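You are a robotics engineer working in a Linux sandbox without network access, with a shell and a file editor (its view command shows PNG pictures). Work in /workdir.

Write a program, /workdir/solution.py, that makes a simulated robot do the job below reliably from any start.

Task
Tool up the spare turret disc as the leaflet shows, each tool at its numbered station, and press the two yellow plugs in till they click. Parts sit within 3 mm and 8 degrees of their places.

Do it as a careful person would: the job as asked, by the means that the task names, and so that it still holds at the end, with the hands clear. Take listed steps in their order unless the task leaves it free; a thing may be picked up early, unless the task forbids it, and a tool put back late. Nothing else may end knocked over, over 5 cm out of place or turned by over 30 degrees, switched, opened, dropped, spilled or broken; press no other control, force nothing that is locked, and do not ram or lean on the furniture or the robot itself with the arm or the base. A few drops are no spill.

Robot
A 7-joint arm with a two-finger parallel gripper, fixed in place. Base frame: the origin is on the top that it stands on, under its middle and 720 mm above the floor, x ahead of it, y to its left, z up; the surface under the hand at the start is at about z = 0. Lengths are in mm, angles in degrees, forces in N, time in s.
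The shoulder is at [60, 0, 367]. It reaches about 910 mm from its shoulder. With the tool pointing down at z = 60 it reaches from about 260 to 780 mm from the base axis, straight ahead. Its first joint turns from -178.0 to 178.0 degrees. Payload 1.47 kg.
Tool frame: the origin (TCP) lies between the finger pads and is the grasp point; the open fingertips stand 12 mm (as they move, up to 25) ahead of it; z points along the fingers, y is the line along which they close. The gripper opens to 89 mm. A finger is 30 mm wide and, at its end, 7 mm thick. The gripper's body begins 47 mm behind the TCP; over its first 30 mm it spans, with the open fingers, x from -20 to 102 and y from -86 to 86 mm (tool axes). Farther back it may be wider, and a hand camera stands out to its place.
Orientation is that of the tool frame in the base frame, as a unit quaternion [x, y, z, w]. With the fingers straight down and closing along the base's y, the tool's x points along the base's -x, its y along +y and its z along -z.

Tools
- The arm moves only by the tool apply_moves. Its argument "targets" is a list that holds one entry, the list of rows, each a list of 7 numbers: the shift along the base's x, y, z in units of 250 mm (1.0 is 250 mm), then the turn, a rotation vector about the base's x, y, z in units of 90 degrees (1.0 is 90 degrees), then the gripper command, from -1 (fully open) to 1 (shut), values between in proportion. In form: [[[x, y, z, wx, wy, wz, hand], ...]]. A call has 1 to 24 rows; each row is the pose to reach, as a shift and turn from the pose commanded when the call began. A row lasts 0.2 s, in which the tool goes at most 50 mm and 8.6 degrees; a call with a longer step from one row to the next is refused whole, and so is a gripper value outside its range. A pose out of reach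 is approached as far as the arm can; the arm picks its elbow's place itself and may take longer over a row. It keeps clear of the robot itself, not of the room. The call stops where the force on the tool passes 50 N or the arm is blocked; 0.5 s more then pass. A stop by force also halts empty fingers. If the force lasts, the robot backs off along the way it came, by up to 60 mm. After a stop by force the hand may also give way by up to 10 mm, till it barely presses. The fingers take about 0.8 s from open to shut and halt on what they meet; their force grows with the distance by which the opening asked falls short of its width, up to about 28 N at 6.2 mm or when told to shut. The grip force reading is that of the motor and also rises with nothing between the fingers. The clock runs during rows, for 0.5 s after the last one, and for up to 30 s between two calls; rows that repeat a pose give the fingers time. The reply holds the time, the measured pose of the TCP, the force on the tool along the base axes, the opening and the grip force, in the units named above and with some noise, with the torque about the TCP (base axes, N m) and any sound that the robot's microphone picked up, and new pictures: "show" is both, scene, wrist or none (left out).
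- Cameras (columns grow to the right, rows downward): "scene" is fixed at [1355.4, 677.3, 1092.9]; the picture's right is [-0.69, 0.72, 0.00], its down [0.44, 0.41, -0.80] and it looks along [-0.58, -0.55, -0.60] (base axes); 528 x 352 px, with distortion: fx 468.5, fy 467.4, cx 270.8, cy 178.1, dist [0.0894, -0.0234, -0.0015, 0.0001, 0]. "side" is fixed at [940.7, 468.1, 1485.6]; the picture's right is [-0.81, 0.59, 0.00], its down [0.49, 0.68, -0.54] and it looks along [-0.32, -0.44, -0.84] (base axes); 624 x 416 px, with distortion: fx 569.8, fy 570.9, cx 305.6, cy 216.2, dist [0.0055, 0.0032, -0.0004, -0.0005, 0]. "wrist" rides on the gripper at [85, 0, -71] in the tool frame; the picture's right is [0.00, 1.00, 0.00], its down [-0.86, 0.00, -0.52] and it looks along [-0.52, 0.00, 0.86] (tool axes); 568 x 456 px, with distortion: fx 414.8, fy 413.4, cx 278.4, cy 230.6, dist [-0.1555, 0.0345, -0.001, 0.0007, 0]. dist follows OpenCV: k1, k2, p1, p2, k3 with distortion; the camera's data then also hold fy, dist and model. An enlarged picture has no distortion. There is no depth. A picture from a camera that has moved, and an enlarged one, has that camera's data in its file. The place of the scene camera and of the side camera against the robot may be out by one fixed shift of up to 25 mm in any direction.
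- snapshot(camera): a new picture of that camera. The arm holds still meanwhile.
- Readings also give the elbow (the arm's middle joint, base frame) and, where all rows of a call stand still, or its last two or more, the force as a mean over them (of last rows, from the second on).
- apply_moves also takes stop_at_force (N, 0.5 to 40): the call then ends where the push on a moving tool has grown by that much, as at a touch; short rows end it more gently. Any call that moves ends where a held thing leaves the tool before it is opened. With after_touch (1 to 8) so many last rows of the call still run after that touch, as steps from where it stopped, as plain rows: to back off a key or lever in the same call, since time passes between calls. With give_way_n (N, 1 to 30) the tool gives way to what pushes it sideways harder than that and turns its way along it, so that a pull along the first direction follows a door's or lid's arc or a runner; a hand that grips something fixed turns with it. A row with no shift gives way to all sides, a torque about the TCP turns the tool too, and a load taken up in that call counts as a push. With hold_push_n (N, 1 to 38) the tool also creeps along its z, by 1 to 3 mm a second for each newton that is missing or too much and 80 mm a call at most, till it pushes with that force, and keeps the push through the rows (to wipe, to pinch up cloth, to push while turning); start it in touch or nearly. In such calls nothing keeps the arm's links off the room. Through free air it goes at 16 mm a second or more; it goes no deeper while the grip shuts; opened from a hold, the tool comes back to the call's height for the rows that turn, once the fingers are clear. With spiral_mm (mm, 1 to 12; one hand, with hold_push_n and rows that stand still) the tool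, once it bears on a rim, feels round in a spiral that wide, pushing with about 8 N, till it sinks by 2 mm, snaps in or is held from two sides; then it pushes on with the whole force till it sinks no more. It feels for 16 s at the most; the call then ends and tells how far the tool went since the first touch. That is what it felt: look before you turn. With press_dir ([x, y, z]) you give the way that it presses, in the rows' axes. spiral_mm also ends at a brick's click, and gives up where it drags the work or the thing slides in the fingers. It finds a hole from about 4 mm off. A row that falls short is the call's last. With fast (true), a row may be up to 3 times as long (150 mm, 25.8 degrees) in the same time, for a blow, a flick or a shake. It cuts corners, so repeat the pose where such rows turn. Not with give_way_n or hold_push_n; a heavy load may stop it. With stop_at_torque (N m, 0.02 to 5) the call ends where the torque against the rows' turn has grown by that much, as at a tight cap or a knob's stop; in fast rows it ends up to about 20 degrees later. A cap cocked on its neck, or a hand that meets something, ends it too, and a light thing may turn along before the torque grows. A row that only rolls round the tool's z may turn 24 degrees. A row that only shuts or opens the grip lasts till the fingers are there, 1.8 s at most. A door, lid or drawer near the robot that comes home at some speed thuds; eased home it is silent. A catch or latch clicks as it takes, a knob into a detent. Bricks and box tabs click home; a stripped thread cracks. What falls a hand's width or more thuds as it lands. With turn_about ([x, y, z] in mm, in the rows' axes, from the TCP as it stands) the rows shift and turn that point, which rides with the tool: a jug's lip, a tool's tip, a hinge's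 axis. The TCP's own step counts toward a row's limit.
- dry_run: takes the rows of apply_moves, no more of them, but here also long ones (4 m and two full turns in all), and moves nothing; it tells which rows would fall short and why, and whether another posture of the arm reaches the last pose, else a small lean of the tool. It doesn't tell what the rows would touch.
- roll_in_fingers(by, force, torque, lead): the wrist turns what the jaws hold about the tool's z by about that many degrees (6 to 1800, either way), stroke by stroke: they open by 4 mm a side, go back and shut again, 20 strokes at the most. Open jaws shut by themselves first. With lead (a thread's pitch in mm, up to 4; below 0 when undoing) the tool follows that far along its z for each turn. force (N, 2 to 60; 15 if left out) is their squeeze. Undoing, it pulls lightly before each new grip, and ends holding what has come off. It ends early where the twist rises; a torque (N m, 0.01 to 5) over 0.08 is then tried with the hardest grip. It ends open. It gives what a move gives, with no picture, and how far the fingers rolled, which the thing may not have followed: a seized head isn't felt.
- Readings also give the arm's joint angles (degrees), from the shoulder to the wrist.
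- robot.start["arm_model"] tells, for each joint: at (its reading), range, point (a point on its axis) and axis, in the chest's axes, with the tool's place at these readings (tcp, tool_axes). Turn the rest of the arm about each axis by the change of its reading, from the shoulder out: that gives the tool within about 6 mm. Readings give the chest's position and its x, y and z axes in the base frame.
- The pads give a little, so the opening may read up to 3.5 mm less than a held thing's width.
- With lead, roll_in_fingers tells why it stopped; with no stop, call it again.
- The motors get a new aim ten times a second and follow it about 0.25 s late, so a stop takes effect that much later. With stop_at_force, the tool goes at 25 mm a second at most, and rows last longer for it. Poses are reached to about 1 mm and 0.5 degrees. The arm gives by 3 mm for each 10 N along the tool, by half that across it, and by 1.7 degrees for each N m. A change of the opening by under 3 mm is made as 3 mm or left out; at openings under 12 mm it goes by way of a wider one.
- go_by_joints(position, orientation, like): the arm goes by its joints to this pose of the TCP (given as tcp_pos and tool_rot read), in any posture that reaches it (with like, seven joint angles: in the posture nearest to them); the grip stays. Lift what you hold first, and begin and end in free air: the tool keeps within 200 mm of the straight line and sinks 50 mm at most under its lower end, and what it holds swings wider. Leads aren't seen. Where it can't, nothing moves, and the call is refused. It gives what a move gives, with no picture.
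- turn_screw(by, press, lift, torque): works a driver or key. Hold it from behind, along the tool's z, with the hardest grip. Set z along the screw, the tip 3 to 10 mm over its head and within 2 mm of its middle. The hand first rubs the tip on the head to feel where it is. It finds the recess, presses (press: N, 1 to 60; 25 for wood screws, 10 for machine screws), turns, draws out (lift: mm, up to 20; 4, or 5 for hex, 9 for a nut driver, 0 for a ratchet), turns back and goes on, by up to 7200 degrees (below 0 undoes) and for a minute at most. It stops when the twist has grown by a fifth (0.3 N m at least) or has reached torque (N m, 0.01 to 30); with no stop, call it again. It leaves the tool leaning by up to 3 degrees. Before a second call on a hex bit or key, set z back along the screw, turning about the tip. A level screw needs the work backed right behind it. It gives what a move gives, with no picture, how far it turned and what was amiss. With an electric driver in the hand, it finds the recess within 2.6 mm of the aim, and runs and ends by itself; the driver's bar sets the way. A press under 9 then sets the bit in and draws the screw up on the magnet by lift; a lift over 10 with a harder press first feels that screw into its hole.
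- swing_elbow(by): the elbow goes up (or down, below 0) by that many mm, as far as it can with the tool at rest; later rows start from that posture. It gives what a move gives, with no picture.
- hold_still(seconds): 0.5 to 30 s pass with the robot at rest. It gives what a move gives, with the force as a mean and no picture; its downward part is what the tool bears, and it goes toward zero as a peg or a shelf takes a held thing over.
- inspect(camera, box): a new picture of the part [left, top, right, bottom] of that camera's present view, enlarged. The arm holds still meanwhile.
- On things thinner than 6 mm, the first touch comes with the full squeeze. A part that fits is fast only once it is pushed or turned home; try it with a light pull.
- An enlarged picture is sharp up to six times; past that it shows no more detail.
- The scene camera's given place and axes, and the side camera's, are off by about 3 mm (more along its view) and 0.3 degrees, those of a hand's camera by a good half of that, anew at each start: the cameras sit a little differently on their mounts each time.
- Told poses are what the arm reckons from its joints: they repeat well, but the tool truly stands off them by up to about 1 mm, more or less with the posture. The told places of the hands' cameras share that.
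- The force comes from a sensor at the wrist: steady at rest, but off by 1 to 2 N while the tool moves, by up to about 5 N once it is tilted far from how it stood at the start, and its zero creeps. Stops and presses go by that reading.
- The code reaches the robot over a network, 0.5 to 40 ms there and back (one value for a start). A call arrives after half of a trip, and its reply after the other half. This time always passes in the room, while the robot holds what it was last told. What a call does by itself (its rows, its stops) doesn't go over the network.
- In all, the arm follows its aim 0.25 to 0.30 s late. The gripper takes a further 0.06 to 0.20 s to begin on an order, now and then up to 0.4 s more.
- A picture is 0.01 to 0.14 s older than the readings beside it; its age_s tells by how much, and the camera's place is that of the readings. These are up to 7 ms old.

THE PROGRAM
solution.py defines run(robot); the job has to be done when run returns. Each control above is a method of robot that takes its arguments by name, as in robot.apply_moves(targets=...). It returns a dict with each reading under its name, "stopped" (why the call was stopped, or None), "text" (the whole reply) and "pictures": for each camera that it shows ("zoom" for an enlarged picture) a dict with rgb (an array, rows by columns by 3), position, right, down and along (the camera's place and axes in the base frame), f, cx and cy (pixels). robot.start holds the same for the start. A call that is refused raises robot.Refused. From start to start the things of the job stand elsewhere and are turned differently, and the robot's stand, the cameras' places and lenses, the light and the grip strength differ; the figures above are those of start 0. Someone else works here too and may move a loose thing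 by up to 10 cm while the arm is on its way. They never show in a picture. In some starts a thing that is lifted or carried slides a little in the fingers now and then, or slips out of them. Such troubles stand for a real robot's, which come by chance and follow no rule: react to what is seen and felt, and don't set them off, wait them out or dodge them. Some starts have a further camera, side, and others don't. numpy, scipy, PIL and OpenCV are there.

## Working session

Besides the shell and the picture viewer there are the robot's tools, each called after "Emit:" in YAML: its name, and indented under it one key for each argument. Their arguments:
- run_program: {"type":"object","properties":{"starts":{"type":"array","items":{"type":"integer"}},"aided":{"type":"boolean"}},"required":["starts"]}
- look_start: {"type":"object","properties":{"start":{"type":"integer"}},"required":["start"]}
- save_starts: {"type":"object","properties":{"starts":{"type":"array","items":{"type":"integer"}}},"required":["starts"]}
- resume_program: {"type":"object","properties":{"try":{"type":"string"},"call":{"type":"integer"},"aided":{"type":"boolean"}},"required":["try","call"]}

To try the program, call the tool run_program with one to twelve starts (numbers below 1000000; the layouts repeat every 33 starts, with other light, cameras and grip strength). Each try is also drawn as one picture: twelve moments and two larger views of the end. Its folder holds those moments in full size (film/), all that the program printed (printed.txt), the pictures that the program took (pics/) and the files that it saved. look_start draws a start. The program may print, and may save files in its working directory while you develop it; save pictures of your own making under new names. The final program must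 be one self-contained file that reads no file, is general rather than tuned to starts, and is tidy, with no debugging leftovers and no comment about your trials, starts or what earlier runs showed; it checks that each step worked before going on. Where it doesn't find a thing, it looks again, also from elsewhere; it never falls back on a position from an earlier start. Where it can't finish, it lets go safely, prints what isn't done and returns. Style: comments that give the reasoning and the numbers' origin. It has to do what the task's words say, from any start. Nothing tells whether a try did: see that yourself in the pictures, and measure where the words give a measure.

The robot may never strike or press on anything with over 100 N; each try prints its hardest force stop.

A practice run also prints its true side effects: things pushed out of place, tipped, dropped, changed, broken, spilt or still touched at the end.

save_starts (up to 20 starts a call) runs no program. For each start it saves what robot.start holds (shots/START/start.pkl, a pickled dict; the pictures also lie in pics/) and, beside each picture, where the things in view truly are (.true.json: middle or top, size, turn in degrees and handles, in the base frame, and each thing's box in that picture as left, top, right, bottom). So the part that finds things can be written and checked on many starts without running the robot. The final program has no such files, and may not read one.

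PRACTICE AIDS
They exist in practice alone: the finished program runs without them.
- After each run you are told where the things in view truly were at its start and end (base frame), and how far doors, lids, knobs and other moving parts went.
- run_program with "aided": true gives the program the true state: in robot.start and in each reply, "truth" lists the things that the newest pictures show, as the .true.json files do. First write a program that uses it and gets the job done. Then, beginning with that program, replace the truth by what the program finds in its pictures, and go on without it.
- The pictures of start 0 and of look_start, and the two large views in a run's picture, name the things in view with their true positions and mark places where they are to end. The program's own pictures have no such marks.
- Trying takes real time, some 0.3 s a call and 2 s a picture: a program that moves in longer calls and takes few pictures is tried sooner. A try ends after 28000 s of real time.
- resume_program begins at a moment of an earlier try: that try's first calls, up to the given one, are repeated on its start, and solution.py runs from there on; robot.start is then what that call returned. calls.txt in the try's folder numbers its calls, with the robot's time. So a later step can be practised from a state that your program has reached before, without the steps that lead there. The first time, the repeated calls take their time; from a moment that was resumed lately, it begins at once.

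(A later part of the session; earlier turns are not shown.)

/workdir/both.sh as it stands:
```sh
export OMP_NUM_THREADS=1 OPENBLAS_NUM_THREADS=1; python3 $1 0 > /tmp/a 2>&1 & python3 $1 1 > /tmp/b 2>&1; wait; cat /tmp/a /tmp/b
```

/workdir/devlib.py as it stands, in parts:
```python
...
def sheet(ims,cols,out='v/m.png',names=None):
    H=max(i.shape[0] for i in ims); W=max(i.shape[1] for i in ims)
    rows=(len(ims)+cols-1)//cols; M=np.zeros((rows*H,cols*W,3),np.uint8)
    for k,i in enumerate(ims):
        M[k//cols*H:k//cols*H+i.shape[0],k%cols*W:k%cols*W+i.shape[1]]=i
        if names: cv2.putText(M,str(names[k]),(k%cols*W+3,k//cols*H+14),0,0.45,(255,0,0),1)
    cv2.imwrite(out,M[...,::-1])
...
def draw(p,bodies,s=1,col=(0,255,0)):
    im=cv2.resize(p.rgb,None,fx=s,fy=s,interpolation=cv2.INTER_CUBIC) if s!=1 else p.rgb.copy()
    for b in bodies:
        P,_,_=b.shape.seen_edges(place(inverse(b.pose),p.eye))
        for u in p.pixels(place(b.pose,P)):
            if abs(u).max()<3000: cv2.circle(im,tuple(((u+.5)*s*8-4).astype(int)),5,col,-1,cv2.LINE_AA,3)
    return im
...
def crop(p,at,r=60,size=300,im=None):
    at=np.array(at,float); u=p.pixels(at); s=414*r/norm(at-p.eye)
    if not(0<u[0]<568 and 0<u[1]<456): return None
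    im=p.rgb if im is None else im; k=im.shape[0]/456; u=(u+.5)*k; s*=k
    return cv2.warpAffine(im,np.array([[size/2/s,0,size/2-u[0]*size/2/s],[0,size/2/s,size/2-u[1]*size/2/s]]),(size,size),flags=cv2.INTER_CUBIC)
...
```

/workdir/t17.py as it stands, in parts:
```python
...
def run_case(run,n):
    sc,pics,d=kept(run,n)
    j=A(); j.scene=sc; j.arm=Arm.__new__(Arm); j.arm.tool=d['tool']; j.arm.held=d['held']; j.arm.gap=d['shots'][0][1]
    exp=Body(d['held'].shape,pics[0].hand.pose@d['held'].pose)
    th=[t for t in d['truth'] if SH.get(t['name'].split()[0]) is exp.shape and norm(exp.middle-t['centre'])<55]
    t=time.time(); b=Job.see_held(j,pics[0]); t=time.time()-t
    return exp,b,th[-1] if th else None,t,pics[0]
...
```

```bash
cd /workdir && cat src/30_vision.py
```

```text
# -------------------------------------------------------------------- seeing

CAMERA_MOUNT = pose((85, 0, -71), turn(Y, -31) @ turn(Z, 90))  # as told; axes: right, down, along


class Camera:
    """The hand camera's lens, and what has been learnt of it: its true seat, and the colour of wood."""

    def __init__(self, shot):
        self.height, self.width = shot["rgb"].shape[:2]
        self.f, self.centre = np.array([shot["f"], shot.get("fy", shot["f"])]), np.array([shot["cx"], shot["cy"]])
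        self.dist = np.array(shot.get("dist", np.zeros(5)), float)
        pixels = np.dstack(np.meshgrid(np.arange(self.width), np.arange(self.height))).reshape(-1, 1, 2)
        lens = np.array([[self.f[0], 0, self.centre[0]], [0, self.f[1], self.centre[1]], [0, 0, 1]])
        flat = cv2.undistortPointsIter(pixels.astype(float), lens, self.dist, None, None, (cv2.TERM_CRITERIA_COUNT, 20, 0))
        self.rays = np.float32(np.dstack([flat.reshape(self.height, self.width, 2), np.ones((self.height, self.width))]))
        self.seat = np.eye(4)
        self.woods = [(5.0, 0.12, 0.31)]  # see log_colours

    def project(self, points):
        return np.stack(self.columns_and_rows(points), -1)

    def columns_and_rows(self, points):
        """Where points in the camera's frame show; what is behind it lands far outside."""
        depth = np.maximum(points[..., 2], 1.0)
        x, y = points[..., 0] / depth, points[..., 1] / depth
        k1, k2, p1, p2, k3 = self.dist
        r2 = np.minimum(x * x + y * y, 2.0)
        scale = 1 + r2 * (k1 + r2 * (k2 + r2 * k3)) + 2 * (p1 * y + p2 * x)
        return (x * scale + p2 * r2) * self.f[0] + self.centre[0], (y * scale + p1 * r2) * self.f[1] + self.centre[1]


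def log_colours(rgb):
    """Brightness, red against green and green against blue, as logarithms; the 20 damps grain in the dark."""
    r, g, b = np.moveaxis(np.log(rgb + 20), -1, 0)
    return np.stack([(r + g + b) / 3, r - g, g - b], -1)


class Picture:
    """A picture of the hand camera, with the hand as it then stood."""

    def __init__(self, camera, shot, gap):
        self.camera, self.rgb = camera, shot["rgb"]
        axes = np.column_stack([shot["right"], shot["down"], shot["along"]])
        self.told = pose(shot["position"], Rotation.from_matrix(axes).as_matrix())
        self.hand = Body(hand_shape(round(gap)), self.told @ inverse(CAMERA_MOUNT))
        self.smooth = cv2.GaussianBlur(self.rgb.astype(np.float32), (0, 0), 0.8)
        # Exposure and white balance float, so colours are taken against the table's wood.
        some = log_colours(self.smooth[::4, ::4]).reshape(-1, 3)
        self.wood = np.float32(np.median(camera.woods, axis=0))
        for spread in ((0.6, 0.15, 0.13), (0.3, 0.07, 0.09)):  # paper is 0.23 bluer, and so stays out
            wooden = (abs(some - self.wood) < spread).all(1)
            if wooden.mean() > 0.04:
                self.wood = np.median(some[wooden], axis=0)
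        camera.woods.append(self.wood)

    @property
    def pose(self):
        return self.told @ self.camera.seat

    @property
    def eye(self):
        return self.pose[:3, 3]

    def pixels(self, points):
        return self.camera.project(place(inverse(self.pose), points))


def likelihoods(colours):
    """Log density of each finish at each colour, over a floor that stands for glints and stray things."""
    fits, channels = np.full((len(FINISHES), len(colours)), -1.5, np.float32), colours.T.copy()
    for fit, looks in zip(fits, FINISHES.values()):
        for mean, spread in np.float32(looks)[..., None]:
            np.maximum(fit, -0.5 * (((channels - mean) / spread) ** 2).sum(0) - np.log(spread).sum(), out=fit)
    return fits


class Window:
    """A picture, or its part round a place, beside what the known bodies would show there.

    `gain[paint]` tells for each pixel how much better that paint explains it than they do.
    """

    def __init__(self, picture, bodies, about=None, radius=0, cells=150):
        self.picture, camera = picture, picture.camera
        low, high = np.zeros(2), np.array([camera.width, camera.height])
        if about is not None:
            ball = picture.pixels(about + radius * DIRECTIONS)
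            low, high = np.clip(ball.min(0), 0, high - 1), np.clip(ball.max(0), 1, high)
        self.range = picture.eye[2] if about is None else norm(about - picture.eye)
        self.stride = int(np.ceil((high - low).max() / cells))
        self.low = low.astype(int)
        self.cut = tuple(slice(a, int(np.ceil(b)), self.stride) for a, b in zip(self.low[::-1], high[::-1]))
        rays = camera.rays[self.cut]
        self.size = np.array(rays.shape[1::-1])
        self.depth = np.full(self.size.prod(), 1e5, np.float32)
        self.paint = np.full(self.size.prod(), PAINT["any"], np.uint8)
        self._draw([picture.hand, *bodies], rays.reshape(-1, 3))
        # Where two paints meet, the pixels are a blend and tell nothing.
        labels, brush = self.paint.reshape(rays.shape[:2]), np.ones((3 if self.stride > 1 else 4,) * 2)
        self.telling = ((cv2.erode(labels, brush) == cv2.dilate(labels, brush)) & (labels != PAINT["any"])).ravel()

    def _draw(self, bodies, rays):
        ways = unit(rays)
        for body in bodies:
            camera = inverse(body.pose) @ self.picture.pose
            R, eye = camera[:3, :3], camera[:3, 3]
            for piece in body.shape.pieces:
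                to = np.float32((piece.middle - eye) @ R)
                slack = to @ to - piece.radius ** 2
                near = np.flatnonzero(ways @ to > (np.sqrt(slack) if slack > 0 else -np.inf))
                for some in in_lots(near, 2000):
                    turned = rays[some] @ R.T
                    depth, entries = piece.cast(eye, turned)
                    front = depth < self.depth[some]
                    self.depth[some[front]] = depth[front]
                    paints = piece.paints[entries[:, front].argmax(0)]
                    self.paint[some[front]] = body.shape.marked(eye + depth[front, None] * turned[front], paints)

    def colours(self):
        return log_colours(self.picture.smooth[self.cut]).reshape(-1, 3) - self.picture.wood

    @cached_property
    def gain(self):
        colours = self.colours()
        fits = likelihoods(colours)
        known = np.take_along_axis(fits, self.paint[None], 0)
        # Each paint is judged by how far it falls short of the best, and by no more than a factor of e**4.
        floor = np.maximum(known, fits[[PAINT[kind.paint] for kind in KINDS]].max(0)) - 4
        gain = np.minimum(np.maximum(fits, floor) - np.maximum(known, floor), 4) / 4
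        gain[PAINT["any"]] = 0
        # Any grey face can pass for steel.  But the steel things are slim, and so unlike most of the 50 mm round them.
        half = int(np.clip(25 * self.picture.camera.f[0] / self.range / self.stride, 1, 60))
        usual = cv2.medianBlur(np.uint8(self.picture.smooth[self.cut]), 2 * half + 1).reshape(-1, 3)
        unlike = norm((colours + self.picture.wood - log_colours(np.float32(usual))) / np.float32([0.12, 0.04, 0.04]))
        gain[PAINT["steel"]] = np.minimum(gain[PAINT["steel"]], np.maximum(unlike - 0.7, 0))
        return np.float16(gain * self.telling)

    def look_up(self, points):
        """For points in the camera's frame: their cells, and which of them lie open to view."""
        column, row = (np.rint((at - low) / self.stride).astype(int)
                       for at, low in zip(self.picture.camera.columns_and_rows(points), self.low))
        inside = (column >= 0) & (column < self.size[0]) & (row >= 0) & (row < self.size[1])
        index = (row * self.size[0] + column) * inside
        return index, inside & (points[..., 2] < self.depth[index] + 4)


def windows_on(pictures, bodies, about, radius, most=5):
    """Windows round a place, of the pictures that show most of it."""
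    def shown(picture):
        ball = picture.pixels(about + 0.5 * radius * DIRECTIONS)
        return ((ball > 0) & (ball < picture.rgb.shape[1::-1])).all(1).mean()

    nearest = sorted((p for p in pictures if shown(p) > 0.25), key=lambda p: norm(p.eye - about))
    windows = [Window(picture, bodies, about, radius) for picture in nearest[:most + 4]]
    core = about + 0.4 * radius * DIRECTIONS
    core[:, 2] = abs(core[:, 2])

    def worth(window):
        index, shows = window.look_up(place(inverse(window.picture.pose), core))
        return (shows & window.telling[index]).mean() / norm(window.picture.eye - about)

    return sorted(windows, key=worth, reverse=True)[:most]


def evidence(shape, poses, windows, every=1):
    """For each pose: the area (mm2, summed over the windows) that speaks for it less the area that
    speaks against it, and the whole area that was in view."""
    points, normals, paints, areas = shape.skin
    points, normals, paints = points[::every], normals[::every], paints[::every]
    total, seen = np.zeros((2, len(poses)))
    back = inverse(poses)
    for window in windows:
        eye = place(back, window.picture.eye)
        facing = (eye @ normals.T - (points * normals).sum(1)) / norm(eye - shape.middle)[:, None]
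        shown = areas[((eye - shape.middle) @ DIRECTIONS.T).argmax(1), ::every] * np.maximum(facing, 0) * every
        some = np.flatnonzero(shown > 0)
        k, j = np.divmod(some, len(points))
        seen_at = place(inverse(window.picture.pose) @ poses, points).reshape(-1, 3).take(some, axis=0)
        index, shows = window.look_up(seen_at)
        weight = shown.take(some) * (window.range / norm(seen_at)) ** 2 * (shows & window.telling[index])
        total += np.bincount(k, weight * window.gain[paints[j], index], len(poses))
        seen += np.bincount(k, weight, len(poses))
    return total, seen


def agreement_of(body, windows):
    """The share of the body's seen area that speaks for it (below 0: against it), and that area."""
    total, seen = evidence(body.shape, body.pose[None], windows)
    return total[0] / (seen[0] + 1), seen[0]


def as_matrix(spread):
    return np.diag(spread) if np.ndim(spread) == 1 else spread


def climb(shape, seeds, windows, spread, settle=lambda poses: poses, oddness=lambda poses: 0):
    """Random hill climbing from several poses at once, in ever smaller steps; the weaker ones drop out.

    `spread` is the first size of the steps (see fit_edges); `settle` sets poses down.
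    Returns the best pose, its evidence, and the share of its area that agrees.
    """
    random = np.random.default_rng(0)
    for size in np.geomspace(1, 0.12, 9):
        steps = random.normal(size=(len(seeds), 28, 6)) * size
        steps[:, 0] = 0
        steps[:, 1:10, 3:] = 0
        steps = steps @ as_matrix(spread).T
        tries = settle(nudged(seeds[:, None], place(seeds, shape.middle)[:, None], steps).reshape(-1, 4, 4))
        total, seen = evidence(shape, tries, windows, 2 if size > 0.4 else 1)
        total -= oddness(tries) * abs(total)
        best = total.reshape(len(seeds), -1).argmax(1) + 28 * np.arange(len(seeds))
        best = best[np.argsort(-total[best])][:max(2, len(seeds) * 3 // 4)]
        seeds = tries[best]
    return seeds[0], total[best[0]], total[best[0]] / (seen[best[0]] + 1)


def edge_terms(body, window, reach):
    """Matches the body's edges to colour steps up to `reach` pixels to their side.

    Returns for each edge point the pixels that it should move, how clear that step is, how much edge it
    stands for, its place in the camera's frame, and how many pixels a shift by 1 mm along each axis is worth.
    """
    picture, project = window.picture, window.picture.camera.project
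    points, ways, lengths = body.shape.seen_edges(place(inverse(body.pose), picture.eye))
    to_camera = inverse(picture.pose) @ body.pose
    points, ways = place(to_camera, points), ways @ to_camera[:3, :3].T
    pixels = project(points)
    along = project(points + 0.1 * ways) - pixels
    across = unit(along)[:, ::-1] * [1, -1]
    keep = np.ones(len(points), bool)
    for side in (-1, 1):  # both sides of the edge must be clear of the fingers and of nearer things
        aside = np.column_stack([across, 0 * lengths]) * points[:, 2:] * side * (reach + 2) / picture.camera.f[0]
        keep &= window.look_up((points + aside) * (1 - 8 / points[:, 2:]))[1]
    keep &= window.look_up(points)[1]
    points, pixels, across, spans = points[keep], pixels[keep], across[keep], (10 * norm(along) * lengths)[keep]
    if not keep.any():
        return spans, spans, spans, points, points
    steps = np.arange(-reach - 1.5, reach + 1.6, 0.5)
    profile = 0
    for beside in (-1, 0, 1):
        spots = np.float32(pixels[:, None] + steps[:, None] * across[:, None] + beside * across[:, None, ::-1] * [1, -1])
        profile += cv2.remap(picture.smooth, spots[..., 0], spots[..., 1], cv2.INTER_LINEAR, None, cv2.BORDER_REPLICATE) / 3
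    rise, steps = norm(profile[:, 2:] - profile[:, :-2]), steps[2:-2]
    before, here, after = rise[:, :-2], rise[:, 1:-1], rise[:, 2:]
    contrast = here * (here >= before) * (here >= after) / (profile[:, 2:-2].mean(-1) + 40)
    best = np.arange(len(rise)), (np.minimum(contrast, 0.18) * np.exp(-(steps / (0.85 * reach)) ** 2)).argmax(1)
    bend = np.minimum(before[best] - 2 * here[best] + after[best], -1e-6)
    moves = steps[best[1]] + np.clip(0.25 * (before[best] - after[best]) / bend, -0.25, 0.25)
    rates = np.column_stack([((project(points + 0.1 * axis) - pixels) * across).sum(1) * 10 for axis in (X, Y, Z)])
    return moves, np.clip((contrast[best] - 0.02) / 0.07, 0, 1), np.minimum(spans / 4, 1), points, rates


def fit_edges(body, windows, spread, reaches=(6, 4, 3, 2, 2), seat_spread=(0,) * 6):
    """Moves the body till its edges lie on those of the pictures (Gauss-Newton with a robust loss).

    `spread` is how far it is expected to move along and about the base's axes, or a 6x6 matrix
    whose columns are such moves.  With `seat_spread` the camera's seat is corrected as well.
    Returns the fitted body, the share of its edges that match a clear step, and how many points those are.
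    """
    camera = windows[0].picture.camera
    freedom = np.zeros((12, 12))
    freedom[:6, :6] = as_matrix(spread)
    freedom[6:, 6:] = as_matrix(seat_spread)
    gone = np.zeros(12)
    for reach in reaches:
        terms = []
        for window in windows:
            *found, points, rates = edge_terms(body, window, reach)
            R = window.picture.pose[:3, :3]
            levers = place(window.picture.pose, points) - body.middle
            terms.append(np.column_stack([*found, rates @ R.T, np.radians(np.cross(levers, rates @ R.T)),
                                          -rates, -np.radians(np.cross(points, rates))]))
        terms = np.vstack(terms)
        (moves, clear, sizes), J = terms[:, :3].T, terms[:, 3:] @ freedom
        step = np.zeros(12)
        for _ in range(6):
            # Neighbouring points err alike, so each counts as a measurement good to 1.5 pixels only.
            trust = clear * sizes / (1 + ((moves - J @ step) / (0.3 * reach)) ** 2) / 1.5 ** 2
            step = np.linalg.solve(J.T @ (J * trust[:, None]) + np.eye(12), J.T @ (trust * moves) - gone)
        gone += step
        twist = freedom @ step
        body = Body(body.shape, nudged(body.pose, body.middle, twist[:6]))
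        camera.seat = camera.seat @ pose(twist[6:9], turn(twist[9:]))
    matches = (clear * sizes) @ (abs(moves - J @ step) < 0.8)
    return body, matches / (sizes.sum() + 1), matches


def seat_camera(pictures, body, windows_for):
    """Finds how the camera truly sits on the hand, and returns the body fitted with that.

    The open fingers tell its shift.  A body seen with the hand turned several ways tells its tilt.
    """
    camera, pads = pictures[0].camera, open_pads()

    def from_pads(picture, seat):
        camera.seat = seat
        _, _, matches = fit_edges(Body(pads, picture.hand.pose), [Window(picture, [])], np.zeros(6),
                                  (16, 12, 8, 5, 3, 2), (3, 3, 6, 0, 0, 0))
        return matches, camera.seat

    # From a start that is far off, the fit may settle on one finger alone.
    starts = pose(grid((-3, 0, 3), (-2, 2), (-5, 0, 5)))
    _, rough = max(map(from_pads, itertools.cycle(pictures), starts), key=lambda fit: fit[0])
    camera.seat = np.median([from_pads(picture, rough)[1] for picture in pictures], axis=0)
    tilts = np.zeros((6, 6))  # about the finger tips, which so stay where they were seen
    tilts[:, 3:] = 0.3 * np.vstack([np.radians(np.cross(place(inverse(CAMERA_MOUNT), (-15, 0, 10)), np.eye(3))).T, np.eye(3)])
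    return fit_edges(body, windows_for(), (3, 3, 1, 0, 0, 2), (10, 8, 6, 4, 3, 2, 2), tilts)[0]


def plan_view(windows, cells, heights, paints):
    """For each paint and height, the mean gain over a grid of places."""
    points = np.float32([np.dstack([cells, np.full(cells.shape[:2], height)]) for height in heights])
    total, count = np.zeros((len(paints), *points.shape[:-1]), np.float32), np.full(points.shape[:-1], 0.7, np.float32)
    for window in windows:
        for k, layer in enumerate(points):
            index, shows = window.look_up(place(inverse(window.picture.pose), layer))
            shows &= window.telling[index]
            total[:, k] += window.gain[[PAINT[paint] for paint in paints]][:, index] * shows
            count[k] += shows
    return total / count


def cells_over(low, high, step):
    return np.dstack(np.meshgrid(np.arange(low[0], high[0], step), np.arange(low[1], high[1], step), indexing="ij"))


def peaks(values, cells, least):
    """Places where the values are greatest in their neighbourhood, the greatest first."""
    top = (values >= cv2.dilate(values, np.ones((7, 7)))) & (values > least)
    return cells[top][np.argsort(-values[top])]
```

```bash
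cd /workdir && cat > t30.py <<'E'
from t17 import *
ims=[]
for n in (85,86):
    exp,b,t,dt,p=run_case('027_start34',n)
    at=exp.middle-20*Z
    ims+= [crop(p,at,60,400),crop(p,at,60,400,draw(p,[exp],3)),crop(p,at,60,400,draw(p,[b],3))]
sheet(ims,3)
E
python3 t30.py
```

```text
(no output)
```

View /workdir/v/m.png

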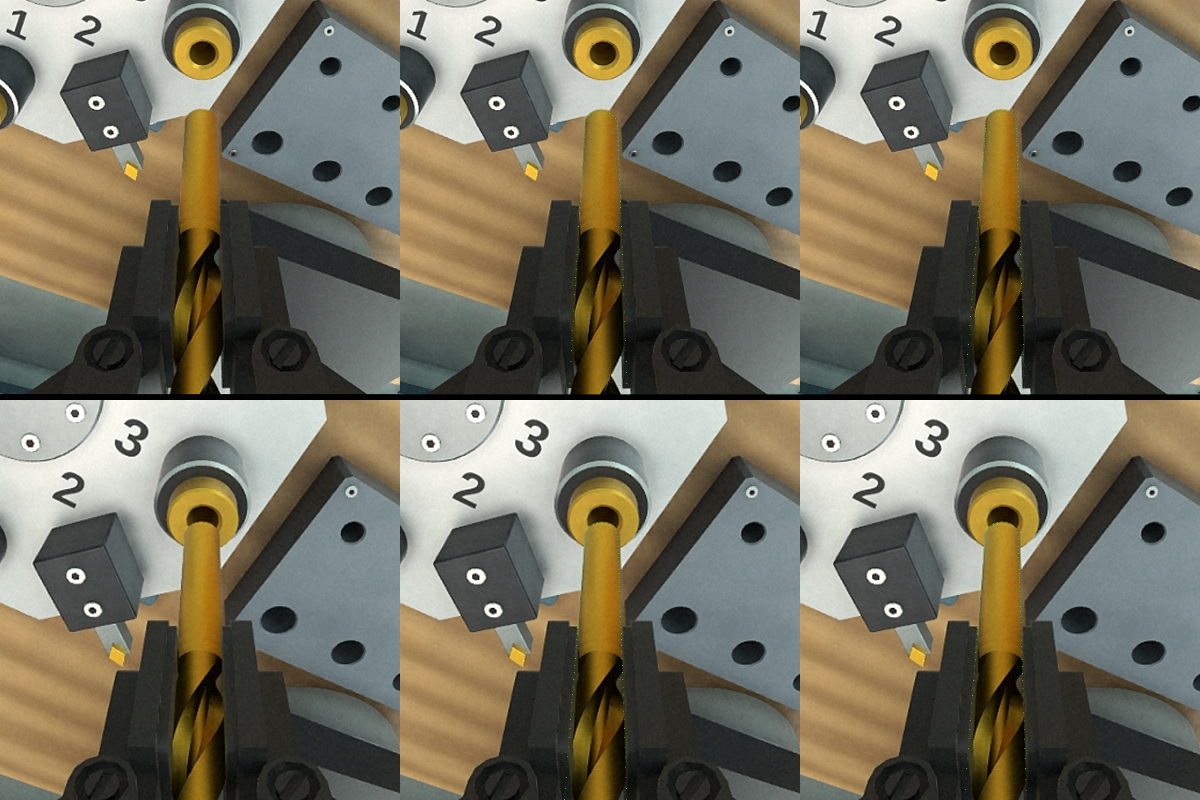

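```bash
cd /workdir && grep -h " aim " runs/027_*/log.txt | awk '{for(i=1;i<=NF;i++) if($i=="short") print int($(i+1))}' | sort -n | uniq -c | tr '\n' ';'; echo; grep -h -A3 "left after spiral" runs/02[3-7]_*/log.txt | cut -c1-160 | head -20; grep -h -i "spiral" runs/02[3-7]_*/moves.txt | sed 's/.*\]//' | cut -c1-250 | head; grep " held " runs/027_*/log.txt | grep -v "choice 0 " | grep choice | cut -c1-200; grep -h "stops so far\|50 N\|passed" runs/027_start3[69]/moves.txt | cut -c1-330 | head -5
```

```text
    100 0;     10 1;     11 2;      1 3;      5 4;      3 5;      9 6;     21 7;     16 8;
 49   90.0 left after spiral 4.55
 54   97.9   .. heard: snap
 54   97.9 pressed 0.34 1
 57  101.0 kept 6 after pics [21]
--
101  167.9 left after spiral -0.59
104  170.4 kept 16 after pics [33]
104  170.4 after False 0.93 1811.46 square[176.0, -206.0, 53.0] y135 T0
108  174.6 kept 17 close pics [34, 35]
--
430  710.0 left after spiral 35.05
431  712.5 left after twist 34.97
432  715.0 left after twist 34.59
435  718.2 kept 81 after pics [151]
--
 49   93.9 left after spiral 4.60
 54  102.1   .. heard: snap
 54  102.1 pressed -0.26 1
 57  105.0 kept 6 after pics [21]
--
 stopped in row 8: it sank and bears again, or is held from two sides; the commanded pose is now the measured one
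 stopped in row 8: it sank and bears again, or is held from two sides; the commanded pose is now the measured one
 stops so far: 1, the hardest at 50 N
 stopped in row 8: it sank and bears again, or is held from two sides; the commanded pose is now the measured one
 stopped in row 8: it sank and bears again, or is held from two sides; the commanded pose is now the measured one
 stopped in row 8: it sank and bears again, or is held from two sides; the commanded pose is now the measured one

 stopped in row 8: it sank and bears again, or is held from two sides; the commanded pose is now the measured one
 stopped in row 8: it sank and bears again, or is held from two sides; the commanded pose is now the measured one
 stopped in row 8: it sank and bears again, or is held from two sides; the commanded pose is now the measured one
runs/027_start34/log.txt:372  620.9 held (0.51 (0.77 122.34)) choice 28 1.11 moved [-0.4 1.5 -12.4] -5.43 ERR [-0.5 1.2 -10.6] T5/0
runs/027_start38/log.txt:175  334.2 held (0.67 (0.69 332.76)) choice 9 1.07 moved [-0.1 -0.2 -0.9] -0.52 ERR [-0.7 -0.3 -0.7] T0/1
runs/027_start39/log.txt: 68  128.2 held (0.34 (0.50 544.55)) choice 9 1.38 moved [-0.2 0.2 -4.2] -0.62 ERR [0.0 -0.2 0.2] T0/0
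runs/027_start43/log.txt:117  225.1 held (0.25 (0.76 597.93)) choice 18 1.54 moved [-0.8 0.7 -6.1] -2.02 ERR [-1.8 1.1 0.2] T2/3
runs/027_start43/log.txt:382  646.6 held (0.31 (0.63 376.26)) choice 72 1.73 moved [-0.7 0.7 -30.7] 1.04 ERR [-1.4 1.1 -1.1] T0/0
101  189.5 8 [0.0 0.0 0.0] [0.0 0.0 0.0] {'hold_push_n': 8, 'press_dir': [0, 0, -1], 'spiral_mm': 4} -> [117.4, -232.5, 76.3] [1.3, -2.0, -4.8] 42.8 [-30 4 -42 169 40 16 24] the tool went since the first touch: [-1.1, 1.3, -33.3] stops so far: 1, the hardest at 50 N stopped in row 8: the force on the tool passed its limit at 50 
102  190.7 1 [0.0 0.0 0.0] [0.0 0.0 0.0]  -> [117.5, -232.6, 75.4] [-0.3, -0.3, 0.3] 59.6 [-30 4 -42 168 41 16 23] stops so far: 1, the hardest at 50 N
103  192.3 5 [0.0 0.0 75.0] [0.0 -0.0 -0.0]  -> [117.6, -232.7, 150.9] [-0.3, -0.5, 0.4] 59.6 [-52 -24 -35 171 -12 35 62] stops so far: 1, the hardest at 50 N
105  193.4 2 [0.0 0.0 3.1] [0.0 0.0 -0.0]  -> [117.2, -232.7, 154.1] [-0.1, -0.5, 0.1] 88.4 [-53 -25 -34 171 -12 36 62] stops so far: 1, the hardest at 50 N
108  197.4 10 [64.1 22.8 0.6] [0.0 -0.1 59.9]  -> [278.5, -168.9, 148.6] [0.0, -0.5, 0.6] 88.4 [-41 -5 4 155 1 45 2] stops so far: 1, the hardest at 50 N
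```

```bash
cd /workdir && for r in 027_start36 027_start39; do grep -B9 -A4 "left after spiral" runs/$r/log.txt | cut -c1-200; grep "spiral" runs/$r/moves.txt | cut -c1-420; done; grep -l "hardest at" runs/02[3-7]_*/moves.txt | while read f; do echo $f $(grep -m1 "hardest at" $f | cut -c1-260); done
```

```text
 43   90.5 kept 4 held pics [19]
 43   90.5 held (0.66 (0.69 525.15)) choice 0 1.00 moved [-0.0 -0.2 -0.6] -0.37 ERR [-0.8 -0.7 0.5] T0/0
 43   90.5 hole [0.2 -0.0 -0.0] 0.40 (0.77 22016.29)
 45   92.0 kept 5 held pics [20]
 45   92.0 held (0.66 (0.63 459.45)) choice 0 1.00 moved [0.0 -0.1 0.1] -0.09 ERR [-1.2 -0.2 0.5] T0/0
 45   92.0 hole [0.3 0.3 -0.0] 0.30 (0.80 20566.81)
 46   93.0 aim [0.2 -0.2] short 0.00 
 47   94.6 left 12.15 yellow[137.0, -345.0, 77.0] y133 T0
 48   98.2   .. the tool went since the first touch: [-0.8, 0.4, -6.4] stopped in row 8: it sank and bears again, or is held from two sides; the commanded pose is now the measured one
 48   98.2 left after spiral 5.65
 53  106.9   .. heard: snap
 53  106.9 pressed 0.04 1
 56  109.6 kept 6 after pics [21]
 56  109.6 after True 0.92 533.77 yellow[136.0, -344.0, 53.0] y133 T0
--
 68  130.9 kept 9 held pics [25]
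 68  130.9 held (0.64 (0.52 540.15)) choice 0 1.00 moved [0.4 -0.4 -0.6] -0.07 ERR [-0.5 -0.3 0.5] T0/1
 68  130.9 hole [-0.4 -0.0 -0.0] 0.51 (0.91 21023.40)
 70  132.3 kept 10 held pics [26]
 70  132.3 held (0.63 (0.43 506.82)) choice 0 1.00 moved [0.1 -0.1 0.1] -0.06 ERR [-0.5 -0.3 0.6] T0/0
 70  132.3 hole [-0.6 0.2 -0.0] 0.55 (0.93 18219.51)
 71  133.4 aim [-0.4 0.0] short 0.00 
 72  135.0 left 11.92 yellow[264.0, -218.0, 77.0] y160 T0
 73  138.7   .. the tool went since the first touch: [0.3, 0.5, -6.6] stopped in row 8: it sank and bears again, or is held from two sides; the commanded pose is now the measured one
 73  138.7 left after spiral 4.71
 79  147.9   .. heard: snap
 79  147.9 pressed 0.14 1
 82  150.6 kept 11 after pics [27]
 82  150.6 after True 0.93 481.02 yellow[264.0, -216.0, 53.0] y161 T0
--
 96  176.2 kept 14 held pics [31]
 96  176.2 held (0.49 (0.60 1542.32)) choice 0 1.00 moved [0.4 0.3 0.8] -3.12 ERR [0.3 0.5 0.9] T3/0
 96  176.2 hole [-0.5 -0.4 -0.0] 0.50 (0.92 23505.86)
 98  178.4 kept 15 held pics [32]
 98  178.4 held (0.54 (0.70 1545.31)) choice 0 1.00 moved [0.0 -0.1 0.1] -0.18 ERR [0.2 0.4 1.4] T0/3
 98  178.4 hole [-0.5 -0.2 -0.0] 0.50 (0.93 21589.42)
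 99  179.7 aim [-0.2 -0.1] short 0.00 
100  180.9 left 30.52 square[125.0, -207.0, 92.0] y135 T3
101  189.5   .. the tool went since the first touch: [-1.1, 1.3, -33.3] stops so far: 1, the hardest at 50 N stopped in row 8: the force on the tool passed its limit at 50 N (the readings are from aft
101  189.5 left after spiral -1.26
104  192.3 kept 16 after pics [33]
104  192.3 after True 0.80 2096.47 square[126.0, -205.0, 53.0] y132 T0
104  192.3 ==== square holder at station 6
109  197.4 kept 17 close pics [34, 35]
--
214  402.2 held (0.69 (0.65 34.77)) choice 0 1.00 moved [0.7 0.1 0.3] 1.23 ERR [0.8 -0.1 0.3] T1/1
214  402.2 hole [0.7 0.0 -0.0] 0.53 (-0.09 5365.07)
216  404.8 kept 39 held pics [62]
216  404.8 held (0.77 (0.58 316.73)) choice 0 1.00 moved [-0.0 0.0 0.0] -0.05 ERR [0.4 -0.0 0.3] T0/0
216  404.8 hole [-1.2 0.3 -0.0] 0.56 (0.95 3622.12)
217  406.1 aim [-0.4 0.2] short 4.89 
218  407.6   .. stops so far: 1, the hardest at 50 N stopped in row 5: the force on the tool changed by as much as was asked; the commanded pose now lies on the row's line, as far along as the tool go
218  407.6 left 27.81 round [201.0, -191.0, 93.0] y-120 T0
219  413.8   .. the tool went since the first touch: [1.0, 0.7, -7.5] stops so far: 1, the hardest at 50 N stopped in row 8: it sank and bears again, or is held from two sides; the commanded pose is n
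219  413.8 left after spiral 0.32
222  416.6 kept 40 after pics [63]
222  416.6 after False 0.50 968.64 round [200.0, -190.0, 52.0] y-120 T0
227  423.2 kept 41 close pics [64, 65]
227  423.2 claimed round holder at station 1
--
240  448.9 held (0.78 (0.14 566.19)) choice 0 1.00 moved [-0.0 -0.1 -0.2] 0.53 ERR [0.1 1.0 0.5] T0/0
240  448.9 hole [-1.2 1.1 -0.0] 0.45 (0.74 5241.62)
242  451.3 kept 45 held pics [70]
242  451.3 held (0.86 (0.42 678.10)) choice 0 1.00 moved [-0.0 -0.1 0.0] -0.06 ERR [-0.3 0.2 0.4] T0/0
242  451.3 hole [-1.0 0.1 -0.0] 0.48 (0.73 4352.66)
243  452.2 aim [-0.3 0.5] short 2.89 
244  453.7   .. stops so far: 1, the hardest at 50 N stopped in row 5: the force on the tool changed by as much as was asked; the commanded pose now lies on the row's line, as far along as the tool go
244  453.7 left 27.66 round [289.0, -281.0, 92.0] y-58 T0
245  459.1   .. the tool went since the first touch: [0.4, 0.9, -11.0] stops so far: 1, the hardest at 50 N stopped in row 8: it sank and bears again, or is held from two sides; the commanded pose is 
245  459.1 left after spiral -0.29
248  461.8 kept 46 after pics [71]
248  461.8 after False 0.56 1171.63 round [290.0, -280.0, 52.0] y-59 T0
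253  470.4 kept 47 close pics [72, 73]
253  470.4 claimed round holder at station 7
 48   98.2 8 [0.0 0.0 0.0] [0.0 0.0 0.0] {'hold_push_n': 8, 'press_dir': [0, 0, -1], 'spiral_mm': 4} -> [136.5, -346.1, 87.2] [-0.5, -0.4, 0.8] 17.6 [-41 17 -33 146 21 28 -17] the tool went since the first touch: [-0.8, 0.4, -6.4] stopped in row 8: it sank and bears again, or is held from two sides; the commanded pose is now the measured one
 73  138.7 8 [0.0 0.0 0.0] [0.0 0.0 0.0] {'hold_push_n': 8, 'press_dir': [0, 0, -1], 'spiral_mm': 4} -> [265.9, -219.1, 86.5] [0.1, -0.4, 1.2] 18.0 [-51 8 4 157 -2 23 -1] the tool went since the first touch: [0.3, 0.5, -6.6] stopped in row 8: it sank and bears again, or is held from two sides; the commanded pose is now the measured one
101  189.5 8 [0.0 0.0 0.0] [0.0 0.0 0.0] {'hold_push_n': 8, 'press_dir': [0, 0, -1], 'spiral_mm': 4} -> [117.4, -232.5, 76.3] [1.3, -2.0, -4.8] 42.8 [-30 4 -42 169 40 16 24] the tool went since the first touch: [-1.1, 1.3, -33.3] stops so far: 1, the hardest at 50 N stopped in row 8: the force on the tool passed its limit at 50 N (the readings are from after the stop); the commanded pose is now the measured one
219  413.8 8 [0.0 0.0 0.0] [0.0 0.0 0.0] {'hold_push_n': 8, 'press_dir': [0, 0, -1], 'spiral_mm': 4} -> [211.3, -187.1, 74.7] [1.1, -0.6, -2.8] 39.6 [-149 -51 135 136 3 61 -38] the tool went since the first touch: [1.0, 0.7, -7.5] stops so far: 1, the hardest at 50 N stopped in row 8: it sank and bears again, or is held from two sides; the commanded pose is now the measured one
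245  459.1 8 [0.0 0.0 0.0] [0.0 0.0 0.0] {'hold_push_n': 8, 'press_dir': [0, 0, -1], 'spiral_mm': 4} -> [292.7, -269.1, 75.1] [1.8, 0.0, -3.8] 39.6 [-44 32 24 147 -96 73 -6] the tool went since the first touch: [0.4, 0.9, -11.0] stops so far: 1, the hardest at 50 N stopped in row 8: it sank and bears again, or is held from two sides; the commanded pose is now the measured one
 43   88.1 kept 4 held pics [19]
 43   88.1 held (0.62 (0.72 537.18)) choice 0 1.00 moved [-0.0 0.1 0.1] -0.49 ERR [-0.4 0.2 0.3] T0/0
 43   88.1 hole [0.1 -0.2 -0.0] 0.38 (0.83 21835.62)
 45   89.5 kept 5 held pics [20]
 45   89.5 held (0.63 (0.69 475.32)) choice 0 1.00 moved [0.0 -0.1 0.1] 0.06 ERR [-0.4 0.4 0.1] T0/1
 45   89.5 hole [0.5 1.1 -0.0] 0.43 (0.85 20759.78)
 46   90.5 aim [-0.1 0.2] short 0.00 
 47   92.1 left 11.24 yellow[136.0, -295.0, 77.0] y136 T1
 48   95.6   .. the tool went since the first touch: [-0.6, -0.5, -6.3] stopped in row 8: it sank and bears again, or is held from two sides; the commanded pose is now the measured one
 48   95.6 left after spiral 5.04
 53  104.0   .. heard: snap
 53  104.0 pressed 0.04 1
 56  106.9 kept 6 after pics [21]
 56  106.9 after True 0.96 533.49 yellow[136.0, -294.0, 53.0] y136 T0
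--
 68  128.2 kept 9 held pics [25]
 68  128.2 held (0.34 (0.50 544.55)) choice 9 1.38 moved [-0.2 0.2 -4.2] -0.62 ERR [0.0 -0.2 0.2] T0/0
 68  128.2 hole [-0.8 -0.3 -0.0] 0.56 (0.92 19928.53)
 70  129.5 kept 10 held pics [26]
 70  129.5 held (0.67 (0.48 583.24)) choice 0 1.00 moved [-0.0 -0.0 -0.0] 0.16 ERR [-0.3 0.3 0.2] T0/0
 70  129.5 hole [-0.5 -0.5 -0.0] 0.49 (0.91 17690.05)
 71  130.4 aim [-0.1 -0.4] short 0.00 
 72  132.0 left 12.65 yellow[262.0, -167.0, 77.0] y162 T0
 73  135.7   .. the tool went since the first touch: [-0.4, 0.8, -7.1] stopped in row 8: it sank and bears again, or is held from two sides; the commanded pose is now the measured one
 73  135.7 left after spiral 5.15
 78  143.9   .. heard: snap
 78  143.9 pressed -0.16 1
 81  146.6 kept 11 after pics [27]
 81  146.6 after True 0.93 496.82 yellow[264.0, -166.0, 53.0] y162 T0
--
156  268.4 kept 30 held pics [51]
156  268.4 held (0.70 (0.42 325.11)) choice 0 1.00 moved [0.2 -0.0 0.0] 0.23 ERR [-0.7 0.5 0.7] T0/0
156  268.4 hole [-0.2 -0.5 -0.0] 0.56 (0.90 15602.71)
158  270.8 kept 31 held pics [52]
158  270.8 held (0.66 (0.58 625.35)) choice 0 1.00 moved [0.1 -0.0 -0.0] 0.05 ERR [-1.3 -0.0 0.3] T0/0
158  270.8 hole [-0.2 -0.6 -0.0] 0.59 (0.90 11338.64)
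159  272.1 aim [0.5 -0.4] short 6.22 
160  273.6 left 27.44 round [200.0, -140.0, 92.0] y-126 T0
161  280.8   .. the tool went since the first touch: [-0.3, 0.7, 0.1] stopped in row 8: it sank and bears again, or is held from two sides; the commanded pose is now the measured one
161  280.8 left after spiral 3.14
164  283.5 kept 32 after pics [53]
164  283.5 after False 0.82 1570.33 round [200.0, -140.0, 52.0] y-127 T0
168  287.4 kept 33 close pics [54, 55]
168  287.4 claimed round holder at station 1
--
199  341.8 kept 41 held pics [65]
199  341.8 held (0.65 (0.43 587.48)) choice 0 1.00 moved [-0.1 0.3 -0.9] 0.04 ERR [-0.5 0.0 0.3] T0/0
199  341.8 hole [0.8 -0.3 -0.0] 0.45 (0.96 17381.34)
201  343.9 kept 42 held pics [66]
201  343.9 held (0.71 (0.70 927.44)) choice 0 1.00 moved [-0.1 0.1 -0.1] -0.04 ERR [-0.2 0.1 0.3] T0/0
201  343.9 hole [0.8 -0.3 -0.0] 0.51 (0.80 14900.12)
202  345.4 aim [1.0 0.7] short 0.99 
203  346.8 left 28.57 round [110.0, -231.0, 92.0] y94 T0
204  356.3   .. the tool went since the first touch: [-2.0, 2.7, -15.1] stops so far: 1, the hardest at 50 N stopped in row 8: the force on the tool passed its limit at 50 N (the readings are from aft
204  356.3 left after spiral 0.87
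207  359.0 kept 43 after pics [67]
207  359.0 after True 0.68 1486.37 round [110.0, -230.0, 52.0] y94 T0
207  359.0 ==== sleeve at station 5
211  363.6 kept 44 close pics [68, 69]
 48   95.6 8 [0.0 0.0 0.0] [0.0 0.0 0.0] {'hold_push_n': 8, 'press_dir': [0, 0, -1], 'spiral_mm': 4} -> [136.7, -297.6, 87.0] [-0.2, -0.3, 0.8] 18.0 [-41 10 -32 155 14 24 -11] the tool went since the first touch: [-0.6, -0.5, -6.3] stopped in row 8: it sank and bears again, or is held from two sides; the commanded pose is now the measured one
 73  135.7 8 [0.0 0.0 0.0] [0.0 0.0 0.0] {'hold_push_n': 8, 'press_dir': [0, 0, -1], 'spiral_mm': 4} -> [265.4, -169.0, 91.8] [0.5, 0.0, 0.6] 17.5 [-39 2 -1 164 4 21 2] the tool went since the first touch: [-0.4, 0.8, -7.1] stopped in row 8: it sank and bears again, or is held from two sides; the commanded pose is now the measured one
161  280.8 8 [0.0 0.0 0.0] [0.0 0.0 0.0] {'hold_push_n': 8, 'press_dir': [0, 0, -1], 'spiral_mm': 4} -> [201.4, -140.1, 77.6] [-0.2, -0.4, -2.9] 40.0 [-42 -0 -0 171 -17 24 -10] the tool went since the first touch: [-0.3, 0.7, 0.1] stopped in row 8: it sank and bears again, or is held from two sides; the commanded pose is now the measured one
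204  356.3 8 [0.0 0.0 0.0] [0.0 0.0 0.0] {'hold_push_n': 8, 'press_dir': [0, 0, -1], 'spiral_mm': 4} -> [108.8, -227.1, 78.9] [0.3, -0.6, -2.8] 39.5 [-48 0 -30 173 4 11 -6] the tool went since the first touch: [-2.0, 2.7, -15.1] stops so far: 1, the hardest at 50 N stopped in row 8: the force on the tool passed its limit at 50 N (the readings are from after the stop); the commanded pose is now the measured one
runs/023_start10/moves.txt 182 290.2 1 [0.0 0.0 -37.6] [0.0 0.0 0.0] {'stop_at_force': 8} -> [251.6, -191.6, 80.0] [0.5, -1.0, -2.9] 38.9 [-43 4 -1 168 1 8 -16] stops so far: 1, the hardest at 50 N stopped in row 1: the force on the tool passed its limit at 50 N (the readings are from
runs/023_start11/moves.txt 79 136.3 8 [0.0 0.0 0.0] [0.0 0.0 0.0] {'hold_push_n': 28, 'press_dir': [0, 0, -1], 'give_way_n': 2} -> [412.0, -164.5, 93.9] [-1.4, 0.3, 1.6] 0.0 [-26 15 1 146 -1 20 6] heard: snap stops so far: 1, the hardest at 50 N stopped in row 6: the force on the tool
runs/023_start6/moves.txt 54 100.4 8 [0.0 0.0 0.0] [0.0 0.0 0.0] {'hold_push_n': 28, 'press_dir': [0, 0, -1], 'give_way_n': 2} -> [136.0, -290.0, 93.9] [0.2, 0.4, -0.1] 0.0 [-70 4 -5 163 2 14 -2] heard: snap stops so far: 1, the hardest at 50 N stopped in row 6: the force on the tool
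runs/023_start7/moves.txt 232 378.1 1 [0.0 0.0 -38.7] [-0.0 0.0 -0.0] {'stop_at_force': 8} -> [210.3, -279.3, 79.5] [0.1, -0.8, -2.4] 38.8 [-53 10 -8 159 5 12 10] stops so far: 1, the hardest at 50 N stopped in row 1: the force on the tool passed its limit at 50 N (the readings are fr
runs/024_start15/moves.txt 120 211.5 8 [0.0 0.0 0.0] [0.0 0.0 0.0] {'hold_push_n': 10, 'press_dir': [0, 0, -1], 'spiral_mm': 4} -> [281.7, -20.7, 76.6] [0.2, -0.5, -4.5] 36.0 [4 0 -9 172 -3 15 -3] the tool went since the first touch: [-2.0, -0.3, -27.4] stops so far: 1, the hardest at
runs/024_start17/moves.txt 99 166.1 8 [0.0 0.0 0.0] [0.0 0.0 0.0] {'hold_push_n': 10, 'press_dir': [0, 0, -1], 'spiral_mm': 4} -> [185.9, -216.2, 74.9] [-0.1, -0.5, -4.7] 35.9 [-74 3 12 173 -9 3 -8] the tool went since the first touch: [-0.2, 0.5, -31.6] stops so far: 1, the hardest a
runs/024_start20/moves.txt 54 97.7 8 [0.0 0.0 0.0] [0.0 0.0 0.0] {'hold_push_n': 22, 'press_dir': [0, 0, -1], 'give_way_n': 2} -> [410.3, -4.8, 94.2] [0.7, -0.2, 0.6] 0.0 [5 10 -6 154 3 17 -3] heard: snap stops so far: 1, the hardest at 50 N stopped in row 4: the force on the tool pa
runs/024_start22/moves.txt 220 368.0 2 [-1.3 -0.1 -80.0] [-0.0 -0.3 0.4] {'stop_at_force': 7} -> [172.3, -82.7, 51.8] [0.2, 0.9, -0.4] 33.2 [-43 17 23 163 -42 42 9] stops so far: 1, the hardest at 50 N stopped in row 2: the force on the tool passed its limit at 50 N (the readings are f
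runs/027_start36/moves.txt 101 189.5 8 [0.0 0.0 0.0] [0.0 0.0 0.0] {'hold_push_n': 8, 'press_dir': [0, 0, -1], 'spiral_mm': 4} -> [117.4, -232.5, 76.3] [1.3, -2.0, -4.8] 42.8 [-30 4 -42 169 40 16 24] the tool went since the first touch: [-1.1, 1.3, -33.3] stops so far: 1, the hardest a
runs/027_start39/moves.txt 204 356.3 8 [0.0 0.0 0.0] [0.0 0.0 0.0] {'hold_push_n': 8, 'press_dir': [0, 0, -1], 'spiral_mm': 4} -> [108.8, -227.1, 78.9] [0.3, -0.6, -2.8] 39.5 [-48 0 -30 173 4 11 -6] the tool went since the first touch: [-2.0, 2.7, -15.1] stops so far: 1, the hardest at
```

```bash
cd /workdir && time SEL=bad bash both.sh t17.py
```

```text
189
023_start7    85 thread t m0.33 before [1.0 -0.3 23.6] T0  after [0.4 0.0 2.4] T0  true T0 
024_start15   33 round ho m0.26 before [-0.1 0.4 6.4] T0  after [-0.1 0.9 0.1] T0  true T1 
025_start32   19 square h m0.54 before [2.5 2.3 1.0] T0  after [1.2 1.3 -0.3] T0  true T4 
025_start32   89 thread t m0.52 before [-0.0 0.8 18.8] T0  after [0.1 1.2 1.4] T1  true T0 
025_start5     4 plug     m0.68 before [-0.3 1.9 3.3] T0  after [-0.4 2.0 1.4] T0  true T0 
027_start39    9 plug     m0.34 before [0.2 -0.4 4.4] T0  after [0.0 -0.2 0.2] T0  true T0 
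027_start43   14 square h m0.25 before [-1.0 0.3 6.3] T0  after [-1.8 1.1 0.2] T2  true T3 
027_start43   82 thread t m0.31 before [-0.7 0.4 29.6] T0  after [-1.4 1.1 -1.1] T0  true T0 
time 0.4765181817506489 0.8749923706054688
189
023_start2    34 round ho m0.25 before [0.8 -1.0 4.1] T0  after [0.8 -0.1 -0.2] T0  true T0 
024_start15   80 counters m0.52 before [-0.1 0.7 3.0] T0  after [0.1 0.5 1.8] T1  true T0 
024_start16   30 round ho m0.64 before [0.2 1.2 3.4] T0  after [-0.1 1.3 0.7] T0  true T1 
024_start18   97 thread t m0.32 before [6.0 -4.0 36.9] T0  after [-1.9 0.4 0.7] T12  true T13 
024_start23   29 round ho m0.15 before [-0.2 -1.4 6.2] T0  after [-0.2 -1.4 -0.3] T0  true T0 
024_start24   44 round ho m0.16 before [14.4 4.0 -2.3] T0  after [10.2 2.9 -14.6] T6  true T37 BAD
025_start31   25 square h m0.57 before [-1.1 0.2 1.6] T90  after [-1.6 -0.9 -1.0] T85  true T91 BAD
025_start31   84 counters m0.41 before [-0.6 1.0 0.5] T0  after [-2.1 3.5 -0.6] T5  true T2 BAD
025_start31   97 spot dri m0.43 before [-1.2 -0.2 24.3] T0  after [-1.0 0.0 0.2] T1  true T1 
025_start32   79 spot dri m0.31 before [4.5 6.0 31.4] T0  after [4.3 6.1 31.8] T1  true T14 BAD
027_start34   85 twist dr m0.51 before [-0.1 -0.3 1.7] T0  after [-0.5 1.2 -10.6] T5  true T0 BAD
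time 0.474890577032211 0.9530696868896484
real	0m54.632s
user	1m46.505s
sys	0m0.950s
```

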